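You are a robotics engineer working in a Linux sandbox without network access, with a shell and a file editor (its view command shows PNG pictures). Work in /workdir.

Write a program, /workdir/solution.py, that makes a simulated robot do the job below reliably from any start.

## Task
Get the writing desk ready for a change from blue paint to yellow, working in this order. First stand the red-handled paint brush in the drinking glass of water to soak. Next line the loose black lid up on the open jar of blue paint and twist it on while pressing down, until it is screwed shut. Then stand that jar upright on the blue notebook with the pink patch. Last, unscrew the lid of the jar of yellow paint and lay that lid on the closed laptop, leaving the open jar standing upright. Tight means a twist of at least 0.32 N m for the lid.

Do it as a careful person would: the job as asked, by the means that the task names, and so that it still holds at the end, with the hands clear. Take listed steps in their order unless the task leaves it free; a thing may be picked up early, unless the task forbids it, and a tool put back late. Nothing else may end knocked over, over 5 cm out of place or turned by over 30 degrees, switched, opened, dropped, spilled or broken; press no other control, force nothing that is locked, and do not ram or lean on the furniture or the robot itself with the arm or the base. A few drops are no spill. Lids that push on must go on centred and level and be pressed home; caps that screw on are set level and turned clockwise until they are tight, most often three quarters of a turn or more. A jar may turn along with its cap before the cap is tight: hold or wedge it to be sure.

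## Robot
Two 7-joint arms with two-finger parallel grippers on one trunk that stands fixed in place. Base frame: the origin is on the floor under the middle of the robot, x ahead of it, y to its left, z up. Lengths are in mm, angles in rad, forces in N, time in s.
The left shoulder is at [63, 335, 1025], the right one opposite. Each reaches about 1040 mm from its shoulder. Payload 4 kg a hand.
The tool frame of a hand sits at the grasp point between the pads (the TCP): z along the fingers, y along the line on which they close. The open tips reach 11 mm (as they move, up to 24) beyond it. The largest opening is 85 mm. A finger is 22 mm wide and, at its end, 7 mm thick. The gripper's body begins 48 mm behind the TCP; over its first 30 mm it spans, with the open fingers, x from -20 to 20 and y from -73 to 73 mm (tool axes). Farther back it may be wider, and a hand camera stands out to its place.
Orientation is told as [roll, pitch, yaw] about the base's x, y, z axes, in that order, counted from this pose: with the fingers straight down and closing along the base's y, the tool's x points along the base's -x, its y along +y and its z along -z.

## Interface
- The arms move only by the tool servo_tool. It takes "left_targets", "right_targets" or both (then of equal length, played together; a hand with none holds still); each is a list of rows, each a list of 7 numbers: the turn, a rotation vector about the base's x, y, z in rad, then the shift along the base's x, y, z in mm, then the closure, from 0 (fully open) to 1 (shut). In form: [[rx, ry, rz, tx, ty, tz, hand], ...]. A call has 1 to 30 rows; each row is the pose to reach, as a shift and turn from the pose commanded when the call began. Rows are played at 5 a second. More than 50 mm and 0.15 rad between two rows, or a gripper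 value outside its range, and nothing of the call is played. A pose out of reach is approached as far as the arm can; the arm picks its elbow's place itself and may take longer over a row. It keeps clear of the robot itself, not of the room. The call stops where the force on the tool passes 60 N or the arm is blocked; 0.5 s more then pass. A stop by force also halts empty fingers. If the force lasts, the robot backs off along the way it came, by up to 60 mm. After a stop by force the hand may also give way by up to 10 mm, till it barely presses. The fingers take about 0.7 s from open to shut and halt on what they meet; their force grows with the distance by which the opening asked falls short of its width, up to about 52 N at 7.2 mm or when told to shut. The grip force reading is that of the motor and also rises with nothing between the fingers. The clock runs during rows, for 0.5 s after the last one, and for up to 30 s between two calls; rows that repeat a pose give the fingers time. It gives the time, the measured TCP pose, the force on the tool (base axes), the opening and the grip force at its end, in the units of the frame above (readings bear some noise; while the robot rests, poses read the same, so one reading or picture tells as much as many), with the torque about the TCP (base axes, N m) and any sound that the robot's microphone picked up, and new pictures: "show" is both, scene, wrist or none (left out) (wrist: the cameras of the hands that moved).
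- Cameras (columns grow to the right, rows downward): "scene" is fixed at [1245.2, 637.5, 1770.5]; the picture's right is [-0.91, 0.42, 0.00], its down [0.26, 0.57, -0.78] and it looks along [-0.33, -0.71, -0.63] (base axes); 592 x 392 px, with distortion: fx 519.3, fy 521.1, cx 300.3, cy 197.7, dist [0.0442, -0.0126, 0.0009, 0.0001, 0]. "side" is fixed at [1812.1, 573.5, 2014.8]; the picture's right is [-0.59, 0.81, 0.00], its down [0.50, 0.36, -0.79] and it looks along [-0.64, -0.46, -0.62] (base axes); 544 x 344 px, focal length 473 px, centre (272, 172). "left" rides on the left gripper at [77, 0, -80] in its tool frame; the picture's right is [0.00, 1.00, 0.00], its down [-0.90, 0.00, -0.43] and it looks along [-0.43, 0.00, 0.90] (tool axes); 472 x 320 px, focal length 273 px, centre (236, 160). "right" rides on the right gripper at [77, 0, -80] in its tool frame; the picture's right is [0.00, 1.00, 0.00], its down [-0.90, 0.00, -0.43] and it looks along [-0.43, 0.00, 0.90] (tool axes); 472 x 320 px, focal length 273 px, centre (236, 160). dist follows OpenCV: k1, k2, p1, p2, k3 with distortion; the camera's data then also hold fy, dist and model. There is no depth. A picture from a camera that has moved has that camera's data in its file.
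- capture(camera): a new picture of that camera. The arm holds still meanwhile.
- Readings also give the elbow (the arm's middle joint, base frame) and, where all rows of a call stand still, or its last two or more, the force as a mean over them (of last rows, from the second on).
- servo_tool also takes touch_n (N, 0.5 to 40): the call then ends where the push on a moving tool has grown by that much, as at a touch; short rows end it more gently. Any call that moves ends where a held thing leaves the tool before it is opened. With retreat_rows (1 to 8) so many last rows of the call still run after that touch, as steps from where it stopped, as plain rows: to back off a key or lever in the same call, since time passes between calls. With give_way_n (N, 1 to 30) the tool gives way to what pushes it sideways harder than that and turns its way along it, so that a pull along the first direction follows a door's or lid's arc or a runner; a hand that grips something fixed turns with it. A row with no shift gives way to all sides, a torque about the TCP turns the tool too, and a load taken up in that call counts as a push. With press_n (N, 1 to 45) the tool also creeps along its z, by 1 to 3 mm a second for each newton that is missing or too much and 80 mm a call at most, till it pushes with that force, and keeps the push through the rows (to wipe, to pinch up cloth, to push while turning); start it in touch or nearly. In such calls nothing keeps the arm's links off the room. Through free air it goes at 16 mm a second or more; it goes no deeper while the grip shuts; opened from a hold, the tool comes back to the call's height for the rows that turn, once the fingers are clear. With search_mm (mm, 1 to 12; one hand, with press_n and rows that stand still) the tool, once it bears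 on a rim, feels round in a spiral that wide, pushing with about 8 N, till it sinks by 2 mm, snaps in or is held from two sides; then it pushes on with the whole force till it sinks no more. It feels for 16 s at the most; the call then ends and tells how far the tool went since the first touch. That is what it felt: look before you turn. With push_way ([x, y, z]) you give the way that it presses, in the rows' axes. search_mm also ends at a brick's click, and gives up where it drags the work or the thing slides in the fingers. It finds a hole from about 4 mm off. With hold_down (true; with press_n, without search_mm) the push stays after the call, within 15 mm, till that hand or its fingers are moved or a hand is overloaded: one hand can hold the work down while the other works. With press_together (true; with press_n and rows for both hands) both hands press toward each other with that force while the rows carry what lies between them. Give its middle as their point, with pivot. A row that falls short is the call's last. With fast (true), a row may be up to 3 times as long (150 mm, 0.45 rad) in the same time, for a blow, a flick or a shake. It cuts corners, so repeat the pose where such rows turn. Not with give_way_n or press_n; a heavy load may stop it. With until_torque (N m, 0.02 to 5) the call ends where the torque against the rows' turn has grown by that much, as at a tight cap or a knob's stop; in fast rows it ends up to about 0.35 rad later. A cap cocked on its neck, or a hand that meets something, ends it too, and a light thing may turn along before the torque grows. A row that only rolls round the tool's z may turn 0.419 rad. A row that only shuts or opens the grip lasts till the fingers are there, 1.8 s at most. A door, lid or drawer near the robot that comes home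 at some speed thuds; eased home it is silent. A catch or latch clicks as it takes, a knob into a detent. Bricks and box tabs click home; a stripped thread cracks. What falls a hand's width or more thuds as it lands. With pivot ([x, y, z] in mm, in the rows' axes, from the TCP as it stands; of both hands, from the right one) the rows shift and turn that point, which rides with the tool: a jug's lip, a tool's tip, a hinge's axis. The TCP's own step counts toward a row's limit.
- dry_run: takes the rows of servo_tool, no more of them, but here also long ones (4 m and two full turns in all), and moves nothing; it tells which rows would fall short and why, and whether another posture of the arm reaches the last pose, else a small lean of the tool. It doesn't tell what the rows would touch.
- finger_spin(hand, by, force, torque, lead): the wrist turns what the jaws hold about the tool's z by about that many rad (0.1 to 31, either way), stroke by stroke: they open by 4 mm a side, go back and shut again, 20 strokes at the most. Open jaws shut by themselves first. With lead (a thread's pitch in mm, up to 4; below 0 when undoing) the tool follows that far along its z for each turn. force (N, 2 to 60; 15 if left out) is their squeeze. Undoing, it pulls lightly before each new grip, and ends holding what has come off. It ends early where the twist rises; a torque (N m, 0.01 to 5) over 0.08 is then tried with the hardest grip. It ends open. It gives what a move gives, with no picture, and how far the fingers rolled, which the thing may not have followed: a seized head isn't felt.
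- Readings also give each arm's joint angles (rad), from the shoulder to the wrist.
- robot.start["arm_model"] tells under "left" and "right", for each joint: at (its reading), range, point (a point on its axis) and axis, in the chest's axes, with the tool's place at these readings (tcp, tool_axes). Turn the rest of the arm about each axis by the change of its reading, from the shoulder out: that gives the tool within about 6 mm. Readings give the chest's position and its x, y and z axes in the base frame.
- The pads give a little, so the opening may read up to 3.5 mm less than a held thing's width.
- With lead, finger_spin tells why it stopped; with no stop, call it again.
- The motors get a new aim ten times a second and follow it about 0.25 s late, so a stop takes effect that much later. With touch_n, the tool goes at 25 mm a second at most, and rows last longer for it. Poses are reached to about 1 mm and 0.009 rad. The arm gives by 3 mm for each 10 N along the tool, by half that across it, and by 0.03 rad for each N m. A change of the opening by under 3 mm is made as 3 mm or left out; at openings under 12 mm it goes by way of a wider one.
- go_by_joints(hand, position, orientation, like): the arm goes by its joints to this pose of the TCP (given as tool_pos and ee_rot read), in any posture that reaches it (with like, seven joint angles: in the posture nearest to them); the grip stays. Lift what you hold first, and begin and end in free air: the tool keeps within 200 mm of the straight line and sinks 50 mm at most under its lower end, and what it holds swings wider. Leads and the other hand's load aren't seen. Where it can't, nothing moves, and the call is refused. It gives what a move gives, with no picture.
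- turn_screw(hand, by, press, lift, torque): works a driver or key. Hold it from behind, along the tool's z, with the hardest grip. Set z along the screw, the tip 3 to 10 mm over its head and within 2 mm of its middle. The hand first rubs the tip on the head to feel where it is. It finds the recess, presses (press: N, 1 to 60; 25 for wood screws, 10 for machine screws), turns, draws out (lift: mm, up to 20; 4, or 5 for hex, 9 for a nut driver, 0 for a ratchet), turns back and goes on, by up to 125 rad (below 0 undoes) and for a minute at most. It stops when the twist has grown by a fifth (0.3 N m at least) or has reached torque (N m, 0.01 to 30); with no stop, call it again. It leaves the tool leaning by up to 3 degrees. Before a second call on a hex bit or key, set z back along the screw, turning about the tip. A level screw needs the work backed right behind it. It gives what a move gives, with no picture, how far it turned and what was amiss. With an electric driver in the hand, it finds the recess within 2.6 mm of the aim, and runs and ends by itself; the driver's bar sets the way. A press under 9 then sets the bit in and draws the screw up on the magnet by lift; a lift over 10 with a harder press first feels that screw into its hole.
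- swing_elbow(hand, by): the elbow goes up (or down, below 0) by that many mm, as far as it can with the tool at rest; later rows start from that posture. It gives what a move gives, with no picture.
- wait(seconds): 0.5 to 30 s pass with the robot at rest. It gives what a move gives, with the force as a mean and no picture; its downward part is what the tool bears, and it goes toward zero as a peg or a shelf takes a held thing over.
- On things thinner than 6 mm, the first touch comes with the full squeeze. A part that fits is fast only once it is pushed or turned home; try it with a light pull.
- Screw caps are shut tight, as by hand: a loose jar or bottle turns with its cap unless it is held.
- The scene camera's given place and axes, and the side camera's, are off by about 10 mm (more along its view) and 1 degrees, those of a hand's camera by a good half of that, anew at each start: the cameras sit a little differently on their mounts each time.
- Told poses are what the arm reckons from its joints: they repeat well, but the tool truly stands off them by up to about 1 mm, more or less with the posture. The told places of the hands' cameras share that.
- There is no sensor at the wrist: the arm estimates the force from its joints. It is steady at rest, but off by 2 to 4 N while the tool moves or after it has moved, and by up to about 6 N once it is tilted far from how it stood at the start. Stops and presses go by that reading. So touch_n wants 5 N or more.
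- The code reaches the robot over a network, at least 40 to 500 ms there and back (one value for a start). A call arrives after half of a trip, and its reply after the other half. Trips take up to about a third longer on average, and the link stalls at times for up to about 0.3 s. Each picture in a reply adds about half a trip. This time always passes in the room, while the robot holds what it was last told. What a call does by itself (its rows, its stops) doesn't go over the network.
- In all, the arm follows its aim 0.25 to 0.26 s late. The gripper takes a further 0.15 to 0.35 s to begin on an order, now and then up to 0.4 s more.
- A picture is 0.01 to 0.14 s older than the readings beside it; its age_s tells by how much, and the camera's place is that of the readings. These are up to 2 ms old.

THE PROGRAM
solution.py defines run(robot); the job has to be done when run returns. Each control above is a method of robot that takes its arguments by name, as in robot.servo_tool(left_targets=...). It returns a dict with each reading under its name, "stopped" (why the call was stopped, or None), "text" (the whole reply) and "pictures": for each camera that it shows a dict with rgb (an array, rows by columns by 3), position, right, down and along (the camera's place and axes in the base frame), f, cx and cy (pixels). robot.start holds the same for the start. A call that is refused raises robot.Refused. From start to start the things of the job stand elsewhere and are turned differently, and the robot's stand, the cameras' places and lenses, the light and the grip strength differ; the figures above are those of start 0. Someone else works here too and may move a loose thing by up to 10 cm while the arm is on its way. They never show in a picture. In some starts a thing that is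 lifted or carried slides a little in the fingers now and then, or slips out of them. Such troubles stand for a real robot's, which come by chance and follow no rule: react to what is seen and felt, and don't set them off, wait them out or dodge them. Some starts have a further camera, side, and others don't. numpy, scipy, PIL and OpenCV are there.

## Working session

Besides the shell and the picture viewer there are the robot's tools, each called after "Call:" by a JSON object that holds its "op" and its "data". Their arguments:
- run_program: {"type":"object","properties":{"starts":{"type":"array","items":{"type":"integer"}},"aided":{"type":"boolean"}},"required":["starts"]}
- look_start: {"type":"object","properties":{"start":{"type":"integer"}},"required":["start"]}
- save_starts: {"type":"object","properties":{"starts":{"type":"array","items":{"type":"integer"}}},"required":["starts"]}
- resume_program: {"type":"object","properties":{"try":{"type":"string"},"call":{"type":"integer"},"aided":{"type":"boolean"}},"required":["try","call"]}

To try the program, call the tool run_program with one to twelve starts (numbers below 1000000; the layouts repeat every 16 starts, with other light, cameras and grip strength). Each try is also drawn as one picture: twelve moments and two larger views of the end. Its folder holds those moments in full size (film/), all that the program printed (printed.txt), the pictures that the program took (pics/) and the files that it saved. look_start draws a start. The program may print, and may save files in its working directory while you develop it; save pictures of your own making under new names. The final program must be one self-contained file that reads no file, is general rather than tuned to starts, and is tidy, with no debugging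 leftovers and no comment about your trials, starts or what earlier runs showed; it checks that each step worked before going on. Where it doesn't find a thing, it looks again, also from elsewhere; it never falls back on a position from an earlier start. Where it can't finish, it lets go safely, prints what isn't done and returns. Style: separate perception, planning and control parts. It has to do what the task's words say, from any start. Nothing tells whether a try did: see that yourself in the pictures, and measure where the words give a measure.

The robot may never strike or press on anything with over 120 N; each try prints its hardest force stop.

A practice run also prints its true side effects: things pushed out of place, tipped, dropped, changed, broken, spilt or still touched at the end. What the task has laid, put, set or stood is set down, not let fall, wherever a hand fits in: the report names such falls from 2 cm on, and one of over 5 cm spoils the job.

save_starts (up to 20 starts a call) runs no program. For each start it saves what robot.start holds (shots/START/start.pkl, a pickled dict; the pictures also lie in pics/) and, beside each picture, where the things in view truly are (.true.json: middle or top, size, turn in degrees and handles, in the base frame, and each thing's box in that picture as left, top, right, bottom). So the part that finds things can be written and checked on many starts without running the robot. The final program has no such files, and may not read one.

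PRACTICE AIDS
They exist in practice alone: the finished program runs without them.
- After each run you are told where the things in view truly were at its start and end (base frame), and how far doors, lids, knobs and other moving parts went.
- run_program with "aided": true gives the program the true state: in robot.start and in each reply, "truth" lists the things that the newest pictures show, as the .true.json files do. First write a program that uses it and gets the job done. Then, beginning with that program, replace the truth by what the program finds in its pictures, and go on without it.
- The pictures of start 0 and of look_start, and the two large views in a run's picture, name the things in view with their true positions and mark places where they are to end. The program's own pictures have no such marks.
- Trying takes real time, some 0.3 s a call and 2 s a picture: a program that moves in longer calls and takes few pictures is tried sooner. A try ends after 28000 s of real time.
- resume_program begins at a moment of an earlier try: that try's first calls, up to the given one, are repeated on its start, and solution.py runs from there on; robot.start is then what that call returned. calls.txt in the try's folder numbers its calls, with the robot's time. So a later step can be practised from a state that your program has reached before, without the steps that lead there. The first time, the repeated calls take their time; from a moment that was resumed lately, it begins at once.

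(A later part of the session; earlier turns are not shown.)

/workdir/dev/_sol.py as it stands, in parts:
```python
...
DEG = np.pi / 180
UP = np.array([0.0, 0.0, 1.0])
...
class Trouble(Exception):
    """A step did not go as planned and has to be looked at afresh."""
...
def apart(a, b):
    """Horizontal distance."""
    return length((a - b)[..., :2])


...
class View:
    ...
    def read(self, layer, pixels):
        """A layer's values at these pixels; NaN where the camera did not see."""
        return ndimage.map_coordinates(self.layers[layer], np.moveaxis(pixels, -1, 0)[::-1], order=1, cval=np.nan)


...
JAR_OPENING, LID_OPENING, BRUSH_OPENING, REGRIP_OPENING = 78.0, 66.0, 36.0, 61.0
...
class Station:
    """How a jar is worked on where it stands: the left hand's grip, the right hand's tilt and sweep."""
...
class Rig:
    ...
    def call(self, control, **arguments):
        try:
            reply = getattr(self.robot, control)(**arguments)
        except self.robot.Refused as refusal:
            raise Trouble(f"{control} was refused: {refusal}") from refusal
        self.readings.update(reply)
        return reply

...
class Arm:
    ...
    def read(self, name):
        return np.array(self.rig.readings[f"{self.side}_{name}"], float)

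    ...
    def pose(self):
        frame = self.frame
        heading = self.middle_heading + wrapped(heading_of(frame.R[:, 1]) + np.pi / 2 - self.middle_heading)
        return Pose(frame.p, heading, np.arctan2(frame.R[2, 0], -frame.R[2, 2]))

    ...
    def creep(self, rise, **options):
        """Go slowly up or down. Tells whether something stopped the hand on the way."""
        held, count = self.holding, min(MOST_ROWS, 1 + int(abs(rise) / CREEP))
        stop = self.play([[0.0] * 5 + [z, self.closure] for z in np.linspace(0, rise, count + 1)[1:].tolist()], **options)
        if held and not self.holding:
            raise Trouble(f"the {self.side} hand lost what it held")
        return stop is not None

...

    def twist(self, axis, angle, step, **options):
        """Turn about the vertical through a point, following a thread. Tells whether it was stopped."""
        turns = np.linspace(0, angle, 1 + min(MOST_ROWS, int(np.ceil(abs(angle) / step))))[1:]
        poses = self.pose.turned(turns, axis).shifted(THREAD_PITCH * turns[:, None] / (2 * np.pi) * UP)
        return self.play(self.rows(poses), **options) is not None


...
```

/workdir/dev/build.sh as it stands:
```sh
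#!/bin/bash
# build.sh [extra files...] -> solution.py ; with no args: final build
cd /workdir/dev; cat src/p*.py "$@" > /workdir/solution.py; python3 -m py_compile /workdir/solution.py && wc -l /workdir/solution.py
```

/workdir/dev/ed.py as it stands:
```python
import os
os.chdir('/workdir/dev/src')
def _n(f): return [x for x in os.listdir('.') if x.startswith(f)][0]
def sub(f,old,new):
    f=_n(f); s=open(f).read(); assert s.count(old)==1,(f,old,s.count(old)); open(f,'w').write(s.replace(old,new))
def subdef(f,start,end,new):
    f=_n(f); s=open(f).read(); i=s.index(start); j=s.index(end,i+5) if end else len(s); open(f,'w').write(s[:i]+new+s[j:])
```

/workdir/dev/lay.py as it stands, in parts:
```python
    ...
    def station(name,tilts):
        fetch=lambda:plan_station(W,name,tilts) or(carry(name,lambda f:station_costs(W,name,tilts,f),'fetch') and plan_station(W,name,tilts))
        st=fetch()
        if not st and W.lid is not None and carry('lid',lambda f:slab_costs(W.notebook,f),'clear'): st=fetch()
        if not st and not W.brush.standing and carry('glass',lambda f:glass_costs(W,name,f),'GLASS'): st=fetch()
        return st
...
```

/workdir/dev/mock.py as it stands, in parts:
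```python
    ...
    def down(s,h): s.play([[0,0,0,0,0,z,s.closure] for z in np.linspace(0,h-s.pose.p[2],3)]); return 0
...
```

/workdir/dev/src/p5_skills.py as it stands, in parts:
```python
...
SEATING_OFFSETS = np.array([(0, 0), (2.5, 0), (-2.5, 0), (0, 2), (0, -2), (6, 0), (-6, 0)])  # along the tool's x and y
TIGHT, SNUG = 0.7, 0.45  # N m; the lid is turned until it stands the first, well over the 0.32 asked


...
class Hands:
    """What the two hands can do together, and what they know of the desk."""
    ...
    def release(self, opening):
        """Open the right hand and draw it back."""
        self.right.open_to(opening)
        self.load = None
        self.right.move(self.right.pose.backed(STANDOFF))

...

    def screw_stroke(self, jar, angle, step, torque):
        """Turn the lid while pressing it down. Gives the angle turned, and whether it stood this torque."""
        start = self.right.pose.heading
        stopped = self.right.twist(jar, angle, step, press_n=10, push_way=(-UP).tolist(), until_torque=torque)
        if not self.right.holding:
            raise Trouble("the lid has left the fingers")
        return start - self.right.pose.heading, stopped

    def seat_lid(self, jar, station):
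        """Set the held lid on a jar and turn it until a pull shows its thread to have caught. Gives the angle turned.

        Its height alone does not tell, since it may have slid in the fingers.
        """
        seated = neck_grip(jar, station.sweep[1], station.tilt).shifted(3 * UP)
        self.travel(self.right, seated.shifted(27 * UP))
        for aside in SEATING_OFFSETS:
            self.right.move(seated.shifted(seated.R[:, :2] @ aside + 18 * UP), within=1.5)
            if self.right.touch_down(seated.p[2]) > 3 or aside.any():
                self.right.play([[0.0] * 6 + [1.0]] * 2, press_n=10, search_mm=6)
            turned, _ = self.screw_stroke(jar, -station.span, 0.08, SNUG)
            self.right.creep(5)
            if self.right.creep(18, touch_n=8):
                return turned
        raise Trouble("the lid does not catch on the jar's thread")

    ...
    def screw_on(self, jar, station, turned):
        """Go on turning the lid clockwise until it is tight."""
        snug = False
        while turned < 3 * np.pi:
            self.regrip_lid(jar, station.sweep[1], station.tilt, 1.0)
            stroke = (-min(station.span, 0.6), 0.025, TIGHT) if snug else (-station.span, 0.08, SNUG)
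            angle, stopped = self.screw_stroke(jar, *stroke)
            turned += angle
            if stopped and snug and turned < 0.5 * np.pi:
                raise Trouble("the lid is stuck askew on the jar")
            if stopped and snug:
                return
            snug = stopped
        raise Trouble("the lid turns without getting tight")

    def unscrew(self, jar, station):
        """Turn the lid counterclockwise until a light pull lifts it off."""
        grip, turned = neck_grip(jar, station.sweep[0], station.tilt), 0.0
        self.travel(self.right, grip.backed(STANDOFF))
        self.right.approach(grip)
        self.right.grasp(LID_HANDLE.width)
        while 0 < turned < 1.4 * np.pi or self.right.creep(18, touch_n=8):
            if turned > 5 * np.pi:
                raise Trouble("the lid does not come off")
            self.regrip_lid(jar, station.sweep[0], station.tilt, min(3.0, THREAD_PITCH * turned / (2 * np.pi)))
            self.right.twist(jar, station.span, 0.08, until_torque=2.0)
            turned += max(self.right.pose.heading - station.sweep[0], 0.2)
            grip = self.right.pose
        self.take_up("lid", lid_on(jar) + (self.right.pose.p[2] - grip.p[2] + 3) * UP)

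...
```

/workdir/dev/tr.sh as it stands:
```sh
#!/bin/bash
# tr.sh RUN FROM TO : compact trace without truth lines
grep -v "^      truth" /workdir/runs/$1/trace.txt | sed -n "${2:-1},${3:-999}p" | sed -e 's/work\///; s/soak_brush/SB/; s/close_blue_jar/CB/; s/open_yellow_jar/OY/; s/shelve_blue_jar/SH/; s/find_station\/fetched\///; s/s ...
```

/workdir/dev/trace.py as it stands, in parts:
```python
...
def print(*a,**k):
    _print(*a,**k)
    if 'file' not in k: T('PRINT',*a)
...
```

```bash
cd /workdir/dev; python3 - <<'E'
from ed import *
sub('p5','''TIGHT, SNUG = 0.7, 0.45  # N m; the lid is turned until it stands the first, well over the 0.32 asked
''','''SNUG, TIGHT = 0.45, 0.85  # N m as read; the reading is coarse, so the aim lies well over the 0.32 asked
NUDGE = 0.02  # the lid is tightened by so much at a time
PULL = 24.0  # a lid that rises so far under a light pull is not on its thread
''')
subdef('p5','    def screw_stroke(self','    def seat_lid(self','''    def screw_stroke(self, jar, angle, **options):
        """Turn the lid clockwise while pressing it down. Gives the angle turned, and whether it was stopped."""
        start = self.right.pose.heading
        stopped = self.right.twist(jar, -angle, press_n=10, push_way=(-UP).tolist(), **options)
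        if not self.right.holding:
            raise Trouble("the lid has left the fingers")
        return start - self.right.pose.heading, stopped

    def tighten(self, jar, most):
        """Nudge the lid on, and read its twist at rest. Gives the angle turned, and whether it is tight."""
        turned = 0.0
        for _ in range(int(most / NUDGE)):
            turned += self.screw_stroke(jar, NUDGE)[0]
            if self.right.read("ft_torque")[2] > TIGHT:
                return turned, True
        return turned, False

''')
sub('p5','''            turned, _ = self.screw_stroke(jar, -station.span, 0.08, SNUG)
            self.right.creep(5)
            if self.right.creep(18, touch_n=8):''','''            turned, _ = self.screw_stroke(jar, station.span, until_torque=SNUG)
            self.right.creep(9)
            if self.right.creep(PULL, touch_n=8):''')
sub('p5','''            stroke = (-min(station.span, 0.6), 0.025, TIGHT) if snug else (-station.span, 0.08, SNUG)
            angle, stopped = self.screw_stroke(jar, *stroke)
''','''            if snug:
                angle, stopped = self.tighten(jar, min(station.span, 0.6))
            else:
                angle, stopped = self.screw_stroke(jar, station.span, until_torque=SNUG)
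''')
sub('p5','self.right.creep(18, touch_n=8):\n            if turned > 5','self.right.creep(PULL, touch_n=8):\n            if turned > 5')
sub('p5','self.right.twist(jar, station.span, 0.08, until_torque=2.0)','self.right.twist(jar, station.span, until_torque=2.0)')
sub('p4','def twist(self, axis, angle, step, **options):','def twist(self, axis, angle, **options):')
sub('p4','int(np.ceil(abs(angle) / step))','int(np.ceil(abs(angle) / 0.08))')
E
cat x4.py | head -40; grep -n "" ../runs/031_start3026/calls.txt | sed -n '108,126p' | cut -c1-150; ls ../runs | tail -8
```

```text
def run(robot):
    robot.wait(seconds=3)
    print(robot.start.get('right_elbow'),robot.start.get('left_elbow'))
108:108 207.2 s servo_tool
109:109 208.2 s servo_tool
110:110 217.3 s servo_tool
111:111 219.5 s servo_tool
112:112 221.0 s servo_tool
113:113 225.2 s servo_tool
114:114 227.0 s servo_tool
115:115 236.9 s servo_tool
116:116 239.2 s servo_tool
117:117 239.9 s servo_tool
118:118 244.1 s servo_tool
119:119 246.3 s servo_tool
120:120 248.7 s servo_tool
121:121 249.9 s servo_tool
122:122 250.6 s servo_tool
123:123 252.4 s servo_tool
124:124 254.4 s servo_tool
125:125 255.9 s servo_tool
126:126 257.3 s servo_tool
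033_start3246
033_start3263
034_start3127
035_start3127
036_start3127
037_start3127
038_start3127
039_start3026
```

```bash
cd /workdir/dev; cat > x5.py <<'E'


def run(robot):
    H = Hands(robot)
    R = H.right
    R.closure = 1.0
    jar = np.array([719.2, -292.1, 761.0])
    H.screw_on(jar, Station(None, 0.0, (-70 * DEG, 50 * DEG)), 4.5)
    r = H.rig.call("capture", camera="right")
    print(round(R.pose.heading / DEG, 1), R.read("ft_torque")[2], [(t["name"], t["yaw"]) for t in r.get("truth", []) if t["name"] in ("lid", "paint jar") and apart(np.array(t["centre"]), R.pose.p) < 20])
    H.release(LID_OPENING)
E
./build.sh trace.py x5.py
```

```text
1845 /workdir/solution.py
```

Call:
{"op": "resume_program", "data": {"try": "031_start3026", "call": 120, "aided": true}}

```text
start 3026: the program ran to its end; ended at 275 s after 24 calls; force stops 0; side effects: open jar is still touched; picture: runs/040_start3026/film.png
truly, at the start (base frame, mm): paint brush middle [469.0, -532.0, 776.0], turned -135.0 degrees; water glass top [769.0, -486.0, 770.0], turned -90.0 degrees; paint jar middle [740.0, -310.0, 795.0], turned -47.0 degrees; notebook middle [541.0, -541.0, 766.0], turned 138.0 degrees; paint jar middle [785.0, -234.0, 795.0], turned 135.0 degrees; laptop middle [1040.0, -145.0, 766.0], turned -162.0 degrees; desk lamp arm middle [621.0, -737.0, 1034.0], turned to -0.3 degrees (shut -10.0, open 80.0); desk lamp head middle [683.0, -682.0, 1223.0], turned to 0.0 degrees (shut -50.0, open 10.0); potted snake plant middle [375.0, -847.0, 895.0], turned 135.0 degrees; charm drawing middle [567.0, -878.0, 1145.0], turned 171.0 degrees; desk lamp switch middle [598.0, -670.0, 795.0], turned to -0.0 degrees (shut 0.0, open 50.0); charm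 drawing middle [568.0, -878.0, 1009.0], turned 171.0 degrees; stone middle [305.0, -813.0, 807.0], turned 171.0 degrees; charm drawing middle [566.0, -878.0, 1284.0], turned 171.0 degrees; lid middle [617.0, -388.0, 769.0], turned 133.0 degrees; desk lamp middle [617.0, -695.0, 789.0], turned 135.0 degrees
truly, at the end (base frame, mm): paint brush middle [780.0, -513.0, 878.0], turned -166.0 degrees; water glass top [769.0, -486.0, 770.0], turned -90.0 degrees; paint jar middle [720.0, -292.0, 798.0], turned -49.0 degrees; notebook middle [541.0, -541.0, 766.0], turned 138.0 degrees; paint jar middle [785.0, -234.0, 795.0], turned 135.0 degrees; laptop middle [1040.0, -145.0, 766.0], turned -162.0 degrees; lid middle [720.0, -292.0, 828.0], turned -128.0 degrees; lid middle [786.0, -234.0, 826.0], turned 135.0 degrees; drinking glass middle [769.0, -486.0, 823.0], turned -90.0 degrees; woven desk mat middle [934.0, -276.0, 761.0], its own corners [[1313.0, -157.0, 761.0], [1058.0, 103.0, 761.0], [558.0, -386.0, 761.0], [812.0, -645.0, 761.0]], 100% lying open; writing desk drawer middle [988.0, -136.0, 669.0], slid to 0.0 (shut 0.0, open 270.0); brush pen middle [926.0, -578.0, 995.0], turned -135.0 degrees; laptop lid middle [1040.0, -143.0, 775.0], turned to -0.0 degrees (shut 0.0, open 105.0); reminder note middle [997.0, -558.0, 977.0], turned -135.0 degrees; binder clip middle [878.0, -593.0, 1135.0], turned 135.0 degrees; desk tray middle [686.0, -679.0, 783.0], turned 135.0 degrees
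truly, parts that move: desk lamp arm turns from -10 (shut) to 80 (open) degrees: -0.3 at the start, -0.3 to -0.3 on the way, -0.3 at the end; desk lamp head turns from -50 (shut) to 10 (open) degrees: 0 at the start, 0 to 0 on the way, 0 at the end; desk lamp switch turns from 0 (shut) to 50 (open) degrees: -0 at the start, -0 to -0 on the way, -0 at the end; binder clip jaw turns from 0 (shut) to 30 (open) degrees: -0 at the start, -0 to -0 on the way, -0 at the end; binder clip jaw turns from 0 (shut) to 30 (open) degrees: -0 at the start, -0 to -0 on the way, -0 at the end; binder clip jaw turns from 0 (shut) to 30 (open) degrees: -0 at the start, -0 to -0 on the way, -0 at the end; binder clip jaw turns from 0 (shut) to 30 (open) degrees: -0 at the start, -0 to -0 on the way, -0 at the end; laptop lid turns from 0 (shut) to 105 (open) degrees: -0 at the start, -0 to -0 on the way, -0 at the end
39.8 1.14 [('paint jar', -51.0), ('lid', -130.0)]
```

```bash
cd /workdir/dev; ./tr.sh 040_start3026
```

```text
1 249.9 screw_on/regrip_lid/open_to R 2  [718.7 -291.8 842.0] h30.2 t-0.3 w61.6 F [0 1 0] Tz [-0.08] oTz [0.07] 
2 250.7 screw_on/regrip_lid R 1  [718.7 -292.0 847.4] h30.2 t-0.3 w61.6 F [0 1 -1] Tz [-0.16] oTz [0.07] 
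3 252.4 screw_on/regrip_lid/move R 6  [719.4 -291.9 842.8] h49.9 t-0.0 w61.6 F [0 0 -1] Tz [-0.19] oTz [0.07] 
4 254.5 screw_on/regrip_lid/grasp/open_to R 2  [719.2 -291.4 843.0] h50.0 t0.1 w50.8 g48 F [-0 -0 1] Tz [-0.30] oTz [0.06] 
5 255.4 screw_on/screw_stroke/twist R 27 {'press_n': 10, 'push_way': [-0.0, -0.0, -1.0], 'until_torque': 0.45} [719.5 -291.5 843.0] h47.3 t0.1 w50.8 F [1 0 3] Tz [-0.50] oTz [-0.03] @ 2: TORQUE
6 256.7 screw_on/regrip_lid/open_to R 2  [719.5 -291.5 842.9] h47.9 t0.1 w61.6 F [0 0 1] Tz [-0.17] oTz [-0.32] 
7 257.5 screw_on/regrip_lid R 1  [720.0 -291.8 847.7] h47.9 t0.1 w61.6 F [1 0 -1] Tz [-0.10] oTz [-0.32] 
8 259.2 screw_on/regrip_lid/move R 6  [718.9 -291.9 842.8] h49.9 t-0.1 w61.6 F [1 0 -0] Tz [-0.15] oTz [-0.29] 
9 261.3 screw_on/regrip_lid/grasp/open_to R 2  [719.1 -292.1 843.0] h49.9 t-0.1 w50.8 g48 F [0 -0 -0] Tz [-0.14] oTz [-0.29] 
10 262.1 screw_on/tighten/screw_stroke/twist R 1 {'press_n': 10, 'push_way': [-0.0, -0.0, -1.0]} [719.4 -292.4 842.6] h49.4 t0.0 w50.8 F [-0 -1 5] Tz [0.22] oTz [-0.51] 
11 262.8 screw_on/tighten/screw_stroke/twist R 1 {'press_n': 10, 'push_way': [-0.0, -0.0, -1.0]} [719.7 -292.1 842.9] h48.9 t-0.1 w50.8 F [-0 -1 4] Tz [0.37] oTz [-0.71] 
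12 263.6 screw_on/tighten/screw_stroke/twist R 1 {'press_n': 10, 'push_way': [-0.0, -0.0, -1.0]} [719.8 -292.1 842.6] h47.6 t-0.1 w50.8 F [-2 -1 9] Tz [0.53] oTz [-0.81] 
13 264.3 screw_on/tighten/screw_stroke/twist R 1 {'press_n': 10, 'push_way': [-0.0, -0.0, -1.0]} [719.8 -292.2 842.6] h46.6 t0.1 w50.8 F [-3 -1 8] Tz [0.44] oTz [-0.87] 
14 265.1 screw_on/tighten/screw_stroke/twist R 1 {'press_n': 10, 'push_way': [-0.0, -0.0, -1.0]} [720.3 -291.8 842.4] h45.5 t0.1 w50.8 F [-2 -2 8] Tz [0.61] oTz [-0.64] 
15 265.8 screw_on/tighten/screw_stroke/twist R 1 {'press_n': 10, 'push_way': [-0.0, -0.0, -1.0]} [720.3 -291.8 842.3] h44.3 t0.1 w50.8 F [-2 -3 12] Tz [0.50] oTz [-0.83] 
16 266.6 screw_on/tighten/screw_stroke/twist R 1 {'press_n': 10, 'push_way': [-0.0, -0.0, -1.0]} [720.4 -291.8 842.2] h43.1 t0.1 w50.8 F [-4 -0 22] Tz [0.44] oTz [-0.39] 
17 267.3 screw_on/tighten/screw_stroke/twist R 1 {'press_n': 10, 'push_way': [-0.0, -0.0, -1.0]} [720.2 -291.8 842.7] h42.1 t0.2 w50.8 F [-3 1 5] Tz [0.66] oTz [-0.72] 
18 268.1 screw_on/tighten/screw_stroke/twist R 1 {'press_n': 10, 'push_way': [-0.0, -0.0, -1.0]} [720.0 -291.9 842.2] h41.1 t0.1 w50.8 F [-3 -2 15] Tz [0.63] oTz [-0.74] 
19 268.8 screw_on/tighten/screw_stroke/twist R 1 {'press_n': 10, 'push_way': [-0.0, -0.0, -1.0]} [719.8 -291.9 842.1] h40.5 t0.1 w50.8 F [-1 -0 8] Tz [0.75] oTz [-1.10] 
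20 269.6 screw_on/tighten/screw_stroke/twist R 1 {'press_n': 10, 'push_way': [-0.0, -0.0, -1.0]} [719.9 -291.9 842.1] h39.8 t0.1 w50.8 F [-1 -2 10] Tz [1.14] oTz [-1.44] 
21  right
PRINT 39.8 1.14 [('paint jar', -51.0), ('lid', -130.0)]
22 271.8 release/open_to R 2  [718.9 -292.7 842.5] h41.0 t0.0 w66.5 F [1 -0 -1] Tz [0.03] oTz [-0.18] 
23 273.9 release/move R 8  [718.2 -291.8 925.2] h41.0 t0.0 w66.5 F [0 -0 -0] Tz [-0.15] oTz [-0.23] 
24 274.7 release/move R 1  [719.6 -293.2 933.0] h41.0 t0.0 w66.5 F [0 0 -1] Tz [-0.24] oTz [-0.18] 
```

```bash
cd /workdir/dev; cat src/p2*
```

```text
# ======================================================================================
# Perception: pictures, the hand cameras' true mounts, and finding things
# ======================================================================================

def ramp(value, start, end):
    """Rises from 0 at start to 1 at end."""
    return np.clip((value - start) / (end - start), 0, 1)


def corners_of(boxes):
    picks = np.array(list(itertools.product((0, 1), repeat=3)))
    return boxes[:, picks, np.arange(3)]


def smoothed(picture):
    return cv2.GaussianBlur(np.float32(picture["rgb"]), (0, 0), 0.7) + 4


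def white_of(pictures):
    """The colour of the bright, nearly colourless parts of the pictures."""
    log = np.log(np.concatenate([smoothed(picture)[::3, ::3].reshape(-1, 3) for picture in pictures]))
    log = log[log.mean(1) >= np.median(log.mean(1))]
    grey, cast = log.mean(1), np.zeros(3)
    for tolerance in (0.15, 0.08, 0.05):
        off = abs(log - grey[:, None] - cast).max(1)
        neutral = off <= max(tolerance, np.percentile(off, 1))
        cast = np.median(log[neutral] - grey[neutral, None], 0)
    return np.exp(cast + np.median(grey[neutral]))


@dataclass(frozen=True)
class Calibration:
    mount: np.ndarray  # how a camera sits off its told pose: mm and mrad in its own axes
    white: np.ndarray  # the colour in which it shows light grey


class View:
    """A hand camera's picture. Blockers are sets of points whose outlines hide the room."""

    def __init__(self, picture, blockers=(), calibration=None):
        self.picture, self.blockers = picture, blockers
        self.calibration = calibration or Calibration(np.zeros(6), white_of([picture]))
        self.told = Frame(picture["position"], np.stack([picture[key] for key in ("right", "down", "along")], -1))
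        self.camera = self.mounted(self.calibration.mount)
        self.focal, self.middle = picture["f"], np.array([picture["cx"], picture["cy"]]) - 0.5

    def mounted(self, mount):
        return Frame(self.told.to_base(mount[:3]), self.told.R @ Rotation.from_rotvec(mount[3:] / 1000).as_matrix())

    def project(self, points):
        seen = self.camera.to_own(points)
        return self.middle + self.focal * seen[..., :2] / np.maximum(seen[..., 2:], 1.0)

    @cached_property
    def hidden(self):
        mask = np.zeros(self.picture["rgb"].shape[:2], np.uint8)
        for points in self.blockers:
            if self.camera.to_own(points)[:, 2].max() > 20:
                cv2.fillConvexPoly(mask, cv2.convexHull(np.int32(self.project(points).clip(-9999, 9999))), 1)
        return cv2.dilate(mask, np.ones((11, 11))) > 0

    @cached_property
    def layers(self):
        """Maps of how much each pixel looks like each material, free of the camera's colour cast."""
        colour = smoothed(self.picture) / self.calibration.white
        light = colour.mean(-1)
        green, blue = np.moveaxis(np.diff(np.log(colour)), -1, 0)  # against red, against green
        warm = -(green + blue)
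        bright = colour.max(-1)
        dimness = bright / np.maximum(cv2.morphologyEx(bright, cv2.MORPH_CLOSE, np.ones((91, 91))), 0.85)
        on_black = np.float32(cv2.dilate(dimness, np.ones((7, 7))) < 0.6)
        around = cv2.blur(light * on_black, (41, 41)) / np.maximum(cv2.blur(on_black, (41, 41)), 1e-3)
        red = ramp(green, -0.05, -0.8) * ramp(blue, -0.22, -0.1)
        layers = {
            "shade": -light,
            "black": ramp(dimness, 0.62, 0.47) * ramp(np.hypot(green, blue), 0.45, 0.3),  # even where it shines
            "gloom": np.where(on_black, np.clip(4 * (around / light - 1), -0.5, 1), np.nan),  # shadows on black
            "colour": ramp(np.hypot(green, blue), 0.1, 0.22) * ramp(light, 0.15, 0.3),
            "wood": ramp(warm, 0.18, 0.35) * ramp(blue, -0.02, -0.08),
            "navy": ramp(blue, 0.3, 0.7),
            "yellow": ramp(blue, -0.35, -0.7) * ramp(green, -0.5, -0.35),
            "red": red,
            "streak": red * (cv2.dilate(cv2.erode(red, np.ones((13, 13))), np.ones((31, 31))) < 0.5),  # red and thin
            "tint": ramp(green, 0.02, 0.11) * ramp(green, 0.5, 0.35) * ramp(light, 0.25, 0.4),
            "cover": np.max([ramp(green, 0.15, 0.4) * ramp(blue, 0.1, 0.17) * ramp(light, 0.5, 0.7),  # light blue
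                             ramp(green, -0.05, -0.12) * ramp(blue, -0.06, -0.02) * ramp(light, 0.8, 1.0),  # pink
                             ramp(light + abs(green), 1.3, 1.5) * ramp(light, 0.85, 1.05)], 0),  # either, under the lamp
        }
        return {name: np.where(self.hidden, np.nan, layer) for name, layer in layers.items()}

    def seen_in(self, frame):
        """The same view, of points that are given in this frame."""
        view = copy.copy(self)
        view.hidden, view.camera = self.hidden, Frame(frame.to_own(self.camera.p), frame.R.T @ self.camera.R)
        return view

    def read(self, layer, pixels):
        """A layer's values at these pixels; NaN where the camera did not see."""
        return ndimage.map_coordinates(self.layers[layer], np.moveaxis(pixels, -1, 0)[::-1], order=1, cval=np.nan)


def mean_seen(values, axis=0):
    """The mean of the values that are not NaN; NaN where there is none."""
    count = np.isfinite(values).sum(axis)
    return np.where(count > 0, np.nansum(values, axis) / np.maximum(count, 1), np.nan)


# Edges of a wide open finger in the tool's frame: their two ends, and a small step to the darker side
FINGER_EDGES = np.array([[(11, 43.6, -24), (11, 43.6, 8), (0, -0.4, 0)], [(11, 49, -24), (11, 49, -4), (0, 0.4, 0)],
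                         [(11, 44, -25), (11, 48.5, -25), (0, 0, -0.5)], [(-7, 42.5, 10.3), (7, 42.5, 10.3), (0, 0, -1.2)],
                         [(-11, 42.5, -20), (-11, 42.5, 6), (0.8, 0, 0)]])


def fit_fingers(views, hand, mount):
    """The mount, shifted so that the open fingers show where they are. The hand is that of the last view."""
    light = np.log(np.mean([smoothed(view.picture) for view in views], (0, -1)))
    start, end, darker = np.moveaxis(np.r_[FINGER_EDGES, FINGER_EDGES * (1, -1, 1)], 1, 0)
    view, points = views[-1], np.linspace(start, end, 10)
    sides = view.told.to_own(hand.to_base(np.array([points - darker, points + darker]).reshape(2, -1, 3)))
    for step in (0.7, 0.15):
        shifts = mount[:3] + step * (np.indices((21, 21, 21)).reshape(3, -1).T - 10)
        seen = (sides[:, None] - shifts[:, None]) @ Rotation.from_rotvec(mount[3:] / 1000).as_matrix()
        pixels = view.middle + view.focal * seen[..., :2] / seen[..., 2:]
        bright, dark = ndimage.map_coordinates(light, np.moveaxis(pixels, -1, 0)[::-1], order=1, cval=np.nan)
        mount = np.r_[shifts[np.argmax(np.nansum(bright - dark, -1))], mount[3:]]
    return mount


def calibrate(views, hand):
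    """A camera's calibration: the mount for which its fingers fit and the rays to matched features meet."""
    sift, matcher, features, pairs = cv2.SIFT_create(contrastThreshold=0.02), cv2.BFMatcher(), [], []
    for view in views:
        free = np.uint8(~ndimage.binary_dilation(view.hidden, iterations=12))
        keys, descriptors = sift.detectAndCompute(cv2.cvtColor(view.picture["rgb"], cv2.COLOR_RGB2GRAY), free)
        if len(keys) > 8:
            spots = (cv2.KeyPoint_convert(keys) - 0.25 - view.middle) / view.focal
            features.append((view, np.c_[spots, np.ones(len(keys))], descriptors))

    def misses(mount, first, second, rays_a, rays_b):
        a, b = first.mounted(mount), second.mounted(mount)
        base, rays_a, rays_b = unit(b.p - a.p), rays_a @ a.R.T, rays_b @ b.R.T
        across_a, across_b = np.cross(base, rays_a), np.cross(base, rays_b)
        spread = np.hypot(length((across_a @ b.R)[:, :2]), length((across_b @ a.R)[:, :2]))
        return first.focal * np.sum(rays_a * across_b, 1) / spread

    for (first, rays_a, codes_a), (second, rays_b, codes_b) in itertools.combinations(features, 2):
        matches = [(best.queryIdx, best.trainIdx) for best, runner_up in matcher.knnMatch(codes_a, codes_b, k=2)
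                   if best.distance < 0.75 * runner_up.distance]
        if len(matches) >= 8 and length(first.told.p - second.told.p) > 20:
            a, b = np.transpose(matches)
            likely = abs(misses(np.zeros(6), first, second, rays_a[a], rays_b[b])) < 10
            if likely.sum() >= 8:
                pairs.append((first, second, rays_a[a][likely], rays_b[b][likely]))

    def residuals(mount):
        return np.concatenate([misses(mount, *pair) for pair in pairs] + [mount / [12, 12, 12, 20, 20, 20]])

    mount = np.zeros(6)
    for scale in (2.0, 0.6):
        mount = optimize.least_squares(residuals, mount, loss="cauchy", f_scale=scale).x
    for _ in range(3):
        mount = fit_fingers(views, hand, mount)
        mount[3:] = optimize.least_squares(lambda turn: residuals(np.r_[mount[:3], turn]), mount[3:],
                                           loss="cauchy", f_scale=0.6).x
    return Calibration(mount, white_of([view.picture for view in views]))


@dataclass(frozen=True)
class Edge:
    """Points of an outline in a thing's own frame, with more of a layer inside than outside."""
    layer: str
    points: np.ndarray
    outward: np.ndarray
    side: int = 0  # 1: counts only where it faces away from the camera, -1: toward it


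def circle(layer, radius, height, side):
    outward = level(np.arange(0, 360, 8) * DEG)
    return Edge(layer, radius * outward + height * UP, outward, side)


def polygon(layer, corners, height, side=0, count=20):
    """The sides through these corners, which run counterclockwise round the thing."""
    corners = np.c_[corners, np.full(len(corners), height)]
    runs = np.diff(corners, axis=0)
    points = corners[:-1] + np.linspace(0.08, 0.92, count)[:, None, None] * runs
    return Edge(layer, points.reshape(-1, 3), np.tile(unit(np.cross(runs, UP)), (count, 1)), side)


@dataclass(frozen=True)
class Look:
    """How a thing shows in pictures: a patch of some material for finding, edges for measuring."""
    layer: str
    heights: tuple  # of the patch, above the thing's foot
    pattern: callable  # tells which offsets (x, y) lie on the patch and which beside it
    reach: float  # of the pattern
    edges: tuple
    least: float  # the score from which the thing counts as seen
    headings: tuple = (0.0,)  # the ways it can be turned


def round_look(layer, heights, radius, edges, least):
    def disc(x, y):
        return np.hypot(x, y) < radius - 4, abs(np.hypot(x, y) - radius - 13) < 5
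    return Look(layer, heights, disc, radius + 20, edges, least)


def slab_look(layer, size, height, near_height):
    def rectangle(x, y):
        inset = np.minimum(size[0] / 2 - abs(x), size[1] / 2 - abs(y))
        return inset > 3, abs(inset + 14) < 9
    corners = np.array([(1, 1), (-1, 1), (-1, -1), (1, -1), (1, 1)]) * size / 2
    edges = polygon(layer, corners, height, 1), polygon(layer, corners, near_height, -1)
    return Look(layer, (height,), rectangle, np.hypot(*size) / 2 + 30, edges, 0.45, np.arange(0, 180, 3) * DEG)


def desk_pattern(x, y):
    """From the desk's corner, x in depth: bare wood and notebook have colour, the mat and the room little."""
    return ((x > 0) & (x < 38) & (y > 0) & (y < 600) | (x > 0) & (x < 240) & (y > 0) & (y < 60),
            (abs(x - 170) < 170) & (abs(y + 30) < 28) | (abs(x - 80) < 34) & (abs(y - 420) < 170))


def brush_pattern(x, y):
    """From the brush's middle, x toward the end of the tapering handle."""
    half_width = np.interp(x, (0, 120), (BRUSH_RADIUS, 0.5))
    flanks = (abs(x - 20) < 100) & (abs(abs(y) - 10) < 3)
    return (x > FERRULE) & (x < 120) & (abs(y) < half_width), flanks | (x < FERRULE) & (x > -120) & (abs(y) < 9)


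def shadow_pattern(x, y):
    """On the black laptop, a black lid shows only by the shadow round it."""
    return abs(np.hypot(x, y) - 28) < 5, abs(np.hypot(x, y) - 52) < 6


FERRULE = -78.0  # where the red handle begins, from the brush's middle
DESK = Look("colour", (0.0,), desk_pattern, 620, (polygon("wood", [(0, 620), (0, 0), (230, 0)], 0.0, 1, 40),),
            0.5, np.arange(-72, -17, 3) * DEG)
NOTEBOOK = slab_look("cover", NOTEBOOK_SIZE, NOTEBOOK_Z - MAT_Z, NOTEBOOK_Z - MAT_Z)
LAPTOP = slab_look("black", LAPTOP_SIZE, LAPTOP_Z - MAT_Z, 0.0)
BRUSH = Look("red", (BRUSH_RADIUS,), brush_pattern, 125,
             (polygon("red", [(110, 2), (0, 4.2), (FERRULE, 3), (FERRULE, -3), (0, -4.2), (110, -2)], BRUSH_RADIUS),),
             0.2, np.arange(0, 360, 2) * DEG)
LID = round_look("black", (LID_HEIGHT,), LID_RADIUS, (circle("shade", 25.3, 12, 1), circle("shade", 25.3, 0, -1)), 0.62)
LID_ON_BLACK = Look("gloom", (6.0,), shadow_pattern, 60, (circle("gloom", 34, 0, 0),), 0.6)
CAPPED_JAR = round_look("black", (CAPPED_HEIGHT,), LID_RADIUS,
                        (circle("shade", 25.3, 70, 1), circle("shade", 25, 52, -1)), 0.6)
BLUE_JAR = round_look("navy", (55.0,), 19,
                      (circle("navy", 22.5, 44, 1), circle("navy", 21, 66, -1), circle("shade", 25, 52, -1)), 0.35)
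YELLOW_JAR = round_look("yellow", (55.0,), 19, (circle("shade", 25, 52, -1),), 0.3)
GLASS = round_look("tint", (40.0, 80.0, 120.0), 38, (circle("tint", 41.5, 124, 1), circle("tint", 32, 1, -1)), 0.3)


def square_grid(reach, step):
    """Horizontal offsets round zero."""
    steps = np.arange(-reach, reach + step / 2, step)
    return np.stack(np.meshgrid(steps, steps, [0.0], indexing="ij"), -1)[:, :, 0]


def peak(score):
    return np.unravel_index(np.argmax(score), score.shape)


def pattern_scores(views, look, feet, headings):
    """How well a thing would explain the views, for each heading and each cell of a grid."""
    plan = mean_seen(np.array([view.read(look.layer, view.project(feet + height * UP))
                               for view in views for height in look.heights]))
    step_i, step_j = (at_height(step - feet[0, 0], 0) for step in (feet[1, 0], feet[0, 1]))
    cells = np.arange(-int(look.reach / length(step_i)), int(look.reach / length(step_i)) + 1)
    offsets = cells[:, None, None] * step_i + cells[None, :, None] * step_j
    images = np.float32(np.nan_to_num(plan)), np.float32(np.isfinite(plan))

    def mean_over(region):
        kernel = np.float32(region / region.sum())
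        total, seen = (cv2.filter2D(image, -1, kernel, borderType=cv2.BORDER_CONSTANT) for image in images)
        return total / np.maximum(seen, 0.7)

    regions = (look.pattern(offsets @ level(heading), offsets @ level(heading + np.pi / 2)) for heading in headings)
    return np.array([mean_over(on) - mean_over(beside) for on, beside in regions])


def edge_contrast(view, edge, feet, heading):
    """The step of a layer across an outline, summed, with the thing at each cell of a grid."""
    turn = Rotation.from_rotvec(heading * UP)
    points, outward, middle = turn.apply(edge.points), turn.apply(edge.outward), feet.mean((0, 1))
    counts = edge.side * np.sum(outward * (middle + points - view.camera.p), -1) >= 0
    points, outward = points[counts], outward[counts]
    origin = view.project(middle + points)
    along = unit(view.project(middle + points + np.cross(UP, outward)) - origin + 1e-9)
    across = view.project(middle + points + outward) - origin
    across = unit(across - np.sum(across * along, -1, keepdims=True) * along + 1e-9)
    pixels = view.project(feet[:, :, None] + points)
    return np.nansum(view.read(edge.layer, pixels - across) - view.read(edge.layer, pixels + across), -1)


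def snap(views, look, foot, heading, reach):
    """Move and turn a thing's outline onto the edges that the views show."""
    turns = np.arange(-4, 5) * 0.6 * DEG if len(look.headings) > 1 else np.zeros(1)
    for _ in range(2):
        feet = foot + square_grid(reach, reach / 7)
        contrast = np.array([sum(edge_contrast(view, edge, feet, heading + turn) for view in views for edge in look.edges)
                             for turn in turns])
        best = peak(contrast)
        foot, heading, reach, turns = feet[best[1:]], heading + turns[best[0]], reach / 4, turns / 4
    return foot, heading


def find(views, look, feet, allowed=True, headings=None):
    """Foot and heading of a thing that stands at an allowed cell of a grid; None if it is not seen."""
    headings = look.headings if headings is None else headings
    scores = pattern_scores(views, look, feet, headings) * allowed
    best = peak(scores)
    if scores[best] < look.least:
        return None
    return snap(views, look, feet[best[1:]], headings[best[0]], 2 * apart(feet[0, 0], feet[0, 1]) + 1)


def find_near(views, look, foot, heading=0.0, radius=12.0):
    """As find, for a thing that should still be about where it was."""
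    feet = foot + square_grid(look.reach + radius, 2.0)
    headings = heading + np.arange(-8, 9, 2) * DEG if len(look.headings) > 1 else None
    return find(views, look, feet, apart(feet, foot) < radius, headings)


def find_desk(views):
    corners = [600.0, -250.0, DESK_Z] + square_grid(600, 6)
    found = find(views, DESK, corners, apart(corners, np.array([350.0, -500.0, 0.0])) < 280)
    return found and Desk(*found)


def look_of(world, name):
    if name in world.capped:
        return CAPPED_JAR
    return {"blue_jar": BLUE_JAR, "yellow_jar": YELLOW_JAR, "lid": LID, "glass": GLASS}[name]


def find_again(views, world, name, radius):
    """The foot of a round thing that is within so many mm of its known place, or None."""
    found = find_near(views, look_of(world, name), getattr(world, name), radius=radius)
    return found and found[0]


def glass_change(before, after, glass):
    """The share of the glass's silhouette that differs between two views from one pose."""
    corners = before.project(glass + corners_of(np.array([[(-1, -1, 0), (1, 1, 1)]]))[0] * (50, 50, GLASS_HEIGHT))
    pixels = np.stack(np.meshgrid(*map(np.arange, corners.min(0), corners.max(0))), -1)
    then, now = before.read("tint", pixels), after.read("tint", pixels)
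    return np.sum((abs(now - then) > 0.6) & (after.read("red", pixels) < 0.1)) / max(np.sum(then > 0.6), 1)


def brush_at(foot, heading):
    middle, half = foot + BRUSH_RADIUS * UP, BRUSH_LENGTH / 2 * level(heading)
    return Brush(middle - half, middle + half)


def find_brush_again(views, brush):
    """A brush that lies about where it did, or None."""
    found = find_near(views, BRUSH, brush.foot, brush.heading)
    return found and brush_at(*found)


def find_held_brush(view, hand, held):
    """How the brush lies between the fingers of the other hand, in that tool's frame; or None."""
    facing = np.sign(hand.to_own(view.camera.p)[1])
    plane = Frame(np.zeros(3), np.array([[1, 0, 0], [0, 0, facing], [0, -facing, 0]]))
    flat, view = held.mapped(plane.to_own), view.seen_in(hand).seen_in(plane)
    middle = at_height(flat.at(BRUSH_LENGTH / 2), -BRUSH_RADIUS)
    feet = middle + square_grid(BRUSH.reach + 70, 2.0)
    found = find([view], BRUSH, feet, apart(feet, middle) < 70, flat.heading + np.arange(-60, 61, 2) * DEG)
    if found is None:
        return None
    seen = brush_at(*found).mapped(plane.to_base)
    slid = held.tip @ held.axis - seen.tip @ seen.axis  # its ends show poorly, and it only slides downward
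    return seen.mapped(lambda points: points + (slid - np.clip(slid, 0, 15)) * seen.axis)


def find_standing_brush(views, glass):
    """The brush that stands on the floor of the glass and leans on its rim, or None."""
    floor = square_grid(24, 4).reshape(-1, 1, 3)
    tips = glass + GLASS_FLOOR * UP + floor[length(floor[:, 0]) <= 24]
    axes = unit(glass + GLASS_HEIGHT * UP + (GLASS_RADIUS - 7) * level(np.arange(0, 360, 4) * DEG) - tips)
    handles = tips[..., None, :] + np.arange(90, 225, 9)[:, None] * axes[..., None, :]
    redness = np.nan_to_num(mean_seen(np.array([view.read("streak", view.project(handles)) for view in views]))).mean(-1)
    tip, rim = peak(redness * (0.5 + length(axes[..., :2])))  # it tends to slide until it leans far
    return Brush(tips[tip, 0], tips[tip, 0] + BRUSH_LENGTH * axes[tip, rim]) if redness[tip, rim] > 0.45 else None


def find_lying_brush(views, world):
    feet = world.desk.grid((-120, 900), (-150, 440), 2)
    feet[..., 2] = world.surface(feet)
    found = find(views, BRUSH, feet, open_desk(world.desk, feet))
    return found and brush_at(*found)


def open_desk(desk, feet, rim=0.0):
    """Which places are on the part of the desk that the job is about, so far from its edges and its tray."""
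    along, deep = desk.coordinates(feet)
    return (along > 10 + rim) & (along < 820) & (deep > rim) & (deep < 400 - rim) & ((along > 255 + rim) | (deep < 235 - rim))


def find_jars(views, feet, allowed, before):
    """Feet by name, and which are capped. Capped jars look alike and are told by their last places."""
    jars, closed = {}, []
    opened = before.yellow_jar is not None and apart(feet, before.yellow_jar) < 130
    for name, look, likely in (("blue_jar", BLUE_JAR, True), ("yellow_jar", YELLOW_JAR, opened)):
        found = find(views, look, feet, allowed & likely)
        if found:
            jars[name], allowed = found[0], allowed & (apart(feet, found[0]) > 50)
    unseen = [name for name in ("blue_jar", "yellow_jar") if name not in jars]
    for _ in unseen:
        found = find(views, CAPPED_JAR, feet, allowed)
        if not found:
            return jars, frozenset()
        closed, allowed = closed + [found[0]], allowed & (apart(feet, found[0]) > 50)
    if len(closed) == 2:
        if before.blue_jar is None:
            return jars, frozenset()
        closed = min(closed, closed[::-1], key=lambda pair: np.sqrt(apart(pair[0], before.blue_jar))
                     + np.sqrt(apart(pair[1], before.yellow_jar)))
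    return {**jars, **dict(zip(unseen, closed))}, frozenset(unseen)


def find_things(views, before):
    """The world as the views show it, with None for what they do not show."""
    world = World(before.desk)
    for name, look, size, height in (("notebook", NOTEBOOK, NOTEBOOK_SIZE, NOTEBOOK_Z),
                                     ("laptop", LAPTOP, LAPTOP_SIZE, LAPTOP_Z)):
        found = find(views, look, world.desk.grid((-100, 1100), (-100, 460), 4))
        setattr(world, name, found and Slab(at_height(found[0], height), found[1], size))
    feet = world.desk.grid((-40, 960), (-40, 460), 3)
    feet[..., 2] = world.surface(feet)
    allowed = open_desk(world.desk, feet, 18)
    if world.laptop:
        allowed &= world.laptop.inset(feet) < -15
    jars, capped = find_jars(views, feet, allowed, before)
    for jar in jars.values():
        allowed &= apart(feet, jar) > 50
    glass, lid = find(views, GLASS, feet, allowed), None
    if len(capped) < 2:
        lid = find(views, LID, feet, allowed) or world.laptop and find(views, LID_ON_BLACK, feet, world.laptop.inset(feet) > 22)
    world = replace(world, **jars, capped=capped, glass=glass and glass[0], lid=lid and lid[0])
    world.brush = (glass and find_standing_brush(views, world.glass)) or find_lying_brush(views, world)
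    return world
```

```bash
cd /workdir/dev; cat mock.py; ./build.sh; python3 -m pyflakes ../solution.py 2>&1 | head; awk 'length>120' ../solution.py | wc -l; awk 'length>130' ../solution.py | wc -l
```

```text
"""kinematic stand-in: python3 mock.py [-d] N...   (planning and job logic only; -d adds drops and moved things)"""
from lay import *
import _sol, time, dataclasses
S=_sol
def mock(seed,disturb):
    r=np.random.default_rng(seed+1000); W0=world_of(seed); D=W0.desk; log=[]; st=dict(W=W0,turn=0.,pull=0,n=0,surveys=0,events=[])
    ab=lambda p:'(%d,%d)'%tuple(D.coordinates(p))
    class Robot:
        Refused=ZeroDivisionError
        start={'pictures':{'left':0,'right':0}}
        F={'left':Frame([543.2,-13.6,1064.3],FINGERS_DOWN),'right':Frame([414.3,-475.9,1098.],FINGERS_DOWN)}; w={'left':85.,'right':85.}; held={'left':0,'right':0}
        def rep(s):
            o={'stopped':None}
            for k,f in s.F.items(): o.update({k+'_tool_pos':f.p,k+'_ee_rot':Rotation.from_matrix(f.R@FINGERS_DOWN).as_euler('xyz'),k+'_grip_width':s.w[k],k+'_ft_force':np.zeros(3),k+'_joint angles':np.ones(7)})
            return o
        def servo_tool(s,left_targets=None,right_targets=None,**o):
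            k='left' if left_targets else 'right'; rows=np.array(left_targets or right_targets); f=s.F[k]; st['n']+=1
            d=np.diff(np.r_[np.zeros((1,7)),rows],axis=0); assert len(rows)<=30 and length(d[:,3:6]).max()<=50 and length(d[:,:3]).max()<.2,(length(d[:,3:6]).max(),length(d[:,:3]).max())
            s.F[k]=f=Frame(f.p+rows[-1,3:6]+r.normal(0,.3,3)*(abs(rows[-1,:6]).max()>0),Rotation.from_rotvec(rows[-1,:3]).as_matrix()@f.R)
            if length(f.p-WRIST_TO_TOOL*f.R[:,2]-SHOULDERS[k])>735: log.append('REACH')
            s.w[k]=85*(1-rows[-1,6]) if rows[-1,6]<1 else s.held[k]
            H=job.hands
            if disturb and k=='right' and H.load and s.held[k] and len(rows)>3 and len(st['events'])<2 and r.random()<.12*len(rows)/10:
                s.held[k]=s.w[k]=0; drop(H); return {**s.rep(),'stopped':'stopped: lost'}
            return s.rep()
        def go_by_joints(s,hand,position,orientation,like):
            s.F[hand]=Frame(position,Rotation.from_euler('xyz',orientation).as_matrix()@FINGERS_DOWN); return s.rep()
    def clear(W,name,p,R):
        return all(apart(p,getattr(W,n))>R+BULK[n][0]+2 for n in BULK if n!=name and getattr(W,n) is not None) and open_desk(D,p,R*.8) and all(abs(s.inset(p))>R for s in(W.notebook,W.laptop))
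    def drop(H):
        W=H.world; n=H.load.name; f=H.right.frame
        for i in range(300):
            if n=='brush':
                m=f.to_base(H.load.points).mean(0)+r.normal(0,15+i,3); m=at_height(m,W.surface(m)); b=brush_at(m,H.right.pose.heading+r.normal(0,.5))
                if open_desk(D,m,30) and D.coordinates(b.at([0,240]))[1].max()<400 and all(apart(brush_points(b),getattr(W,k)).min()>BULK[k][0]+4 for k in BULK if getattr(W,k) is not None) and not (open_desk(D,b.at([240]))==0).any(): break
            else:
                m=f.to_base(H.load.foot)+r.normal(0,(10 if n=='lid' else 2)+i/5,3); b=m=at_height(m,W.surface(m))
                if clear(W,n,m,BULK[n][0]): break
        st['fix']=(n,b); st['events'].append(1); log.append(f'DROP {n}{ab(m)}'+(f'h{b.heading/DEG:.0f}' if n=='brush' else ''))
    R=Robot(); R.start.update(R.rep()); job=Job(R)
    def things(views,before):
        W=st['W'] if st['surveys']==0 else before; st['surveys']+=1
        W=dataclasses.replace(W)
        if 'fix' in st: setattr(W,*st.pop('fix'))
        elif W.brush.standing and 'lean' not in st:
            st['lean']=h=W.brush.heading+r.normal(0,.2); tip=W.glass+9*UP-20*level(h); W.brush=Brush(tip,tip+240*unit(W.glass+125*UP+35*level(h)-tip)); log.append(f'lean{h/DEG:.0f}')
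        if disturb and st['surveys']<4 and 'moved' not in st and r.random()<.3:
            n=r.choice([k for k in BULK if getattr(W,k) is not None and not(k=='glass' and W.brush.standing)])
            for i in range(100):
                p=getattr(W,n)+r.uniform(50,100)*level(r.uniform(0,7))
                if clear(W,n,p,BULK[n][0]+10) and W.surface(p)==p[2] and apart(brush_points(W.brush),p).min()>50: setattr(W,n,p); st['moved']=1; log.append(f'MOVED {n}{ab(p)}'); break
        for n in BULK:
            if getattr(W,n) is not None: setattr(W,n,getattr(W,n)+r.normal(0,.5,3)*(1,1,0))
        return W
    class V:
        def __init__(s,*a): s.picture=s.blockers=None
    S.View=V; Rig.view=lambda *a:V(); Arm.look=lambda s:V(); S.calibrate=lambda *a:1; S.find_desk=lambda v:D; S.find_things=things
    S.find_again=lambda v,W,n,rad:getattr(W,n)+r.normal(0,.5,3)*(1,1,0); S.find_brush_again=lambda v,b:b; S.find_held_brush=lambda v,h,b:b; S.glass_change=lambda *a:0
    def grasp(s,width,tol=0): R.held[s.side]=width; s.open_to(0.)
    def down(s,h): s.play([[0,0,0,0,0,z,s.closure] for z in np.linspace(0,h-s.pose.p[2],3)]); return 0
    def twist(s,axis,angle,step,**o):
        if angle<0 and st['turn']+angle<-4.5: st['turn']=-4.5; return True
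        st['turn']+=angle; tw(s,axis,angle,step); return False
    def creep(s,rise,**o):
        if st.get('pulled')!=st['surveys']: st['pulled']=st['surveys']; return True
        s.play([[0,0,0,0,0,rise,1]]); st['turn']=0; return False
    Arm.grasp=grasp; Arm.touch_down=down; Arm.twist=twist; Arm.creep=creep
    def release(H,o):
        if H.load and H.load.name=='brush' and H.right.holding and H.right.pose.p[2]<860:
            P=H.right.frame.to_base(H.load.points); m=at_height(P.mean(0),H.world.surface(P.mean(0))); H.world.brush=brush_at(m,heading_of(P[-1]-P[0])); log.append(f'laid{ab(m)}h{H.world.brush.heading/DEG:.0f}')
        REL(H,o)
    Hands.release=release
    def pc(W,n,*a):
        c=PC(W,n,*a)
        if c: log.append(f'[{n[:4]} {c.handle.grip.__name__[:-5]} t{c.grip.tilt/DEG:.0f} z{c.route[0].p[2]-c.grip.p[2]:.0f}>{ab(c.route[-1].p)}]')
        return c
    def pt(side,start,goal,*a):
        t=time.process_time()
        try: w=PT(side,start,goal,*a)
        except Trouble: log.append(f'NOWAY {side} {start.knot.round(1)} {goal.knot.round(1)}'); raise
        t=time.process_time()-t; L=length(np.diff(np.r_[[start.p],w.p],axis=0)).sum()-length(goal.p-start.p)
        if t>4 or L>300: log.append(f'(way {side[0]}{"L" if len(a)>2 else ""} {t:.0f}s +{L:.0f})')
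        return w
    S.plan_carry=pc; S.plan_travel=pt; S.print=lambda s:log.append('<'+s.split(': ')[-1][:44]+'>') if log.count('<'+s.split(': ')[-1][:44]+'>')<2 else 0
    t=time.time()
    try: job.work(); log.append('DONE')
    except Trouble as e: job.give_up(e); log.append('FAILED')
    print(seed,'g'+ab(W0.glass),'b'+ab(W0.blue_jar),*log,f'{time.time()-t:.0f}s',flush=True)
REL=Hands.release; PC,PT,tw=S.plan_carry,S.plan_travel,Arm.twist
if __name__=='__main__':
    for s in sys.argv[1:]:
        if s!='-d': mock(int(s),'-d' in sys.argv)
1780 /workdir/solution.py
python3.13: No module named pyflakes
19
1
```

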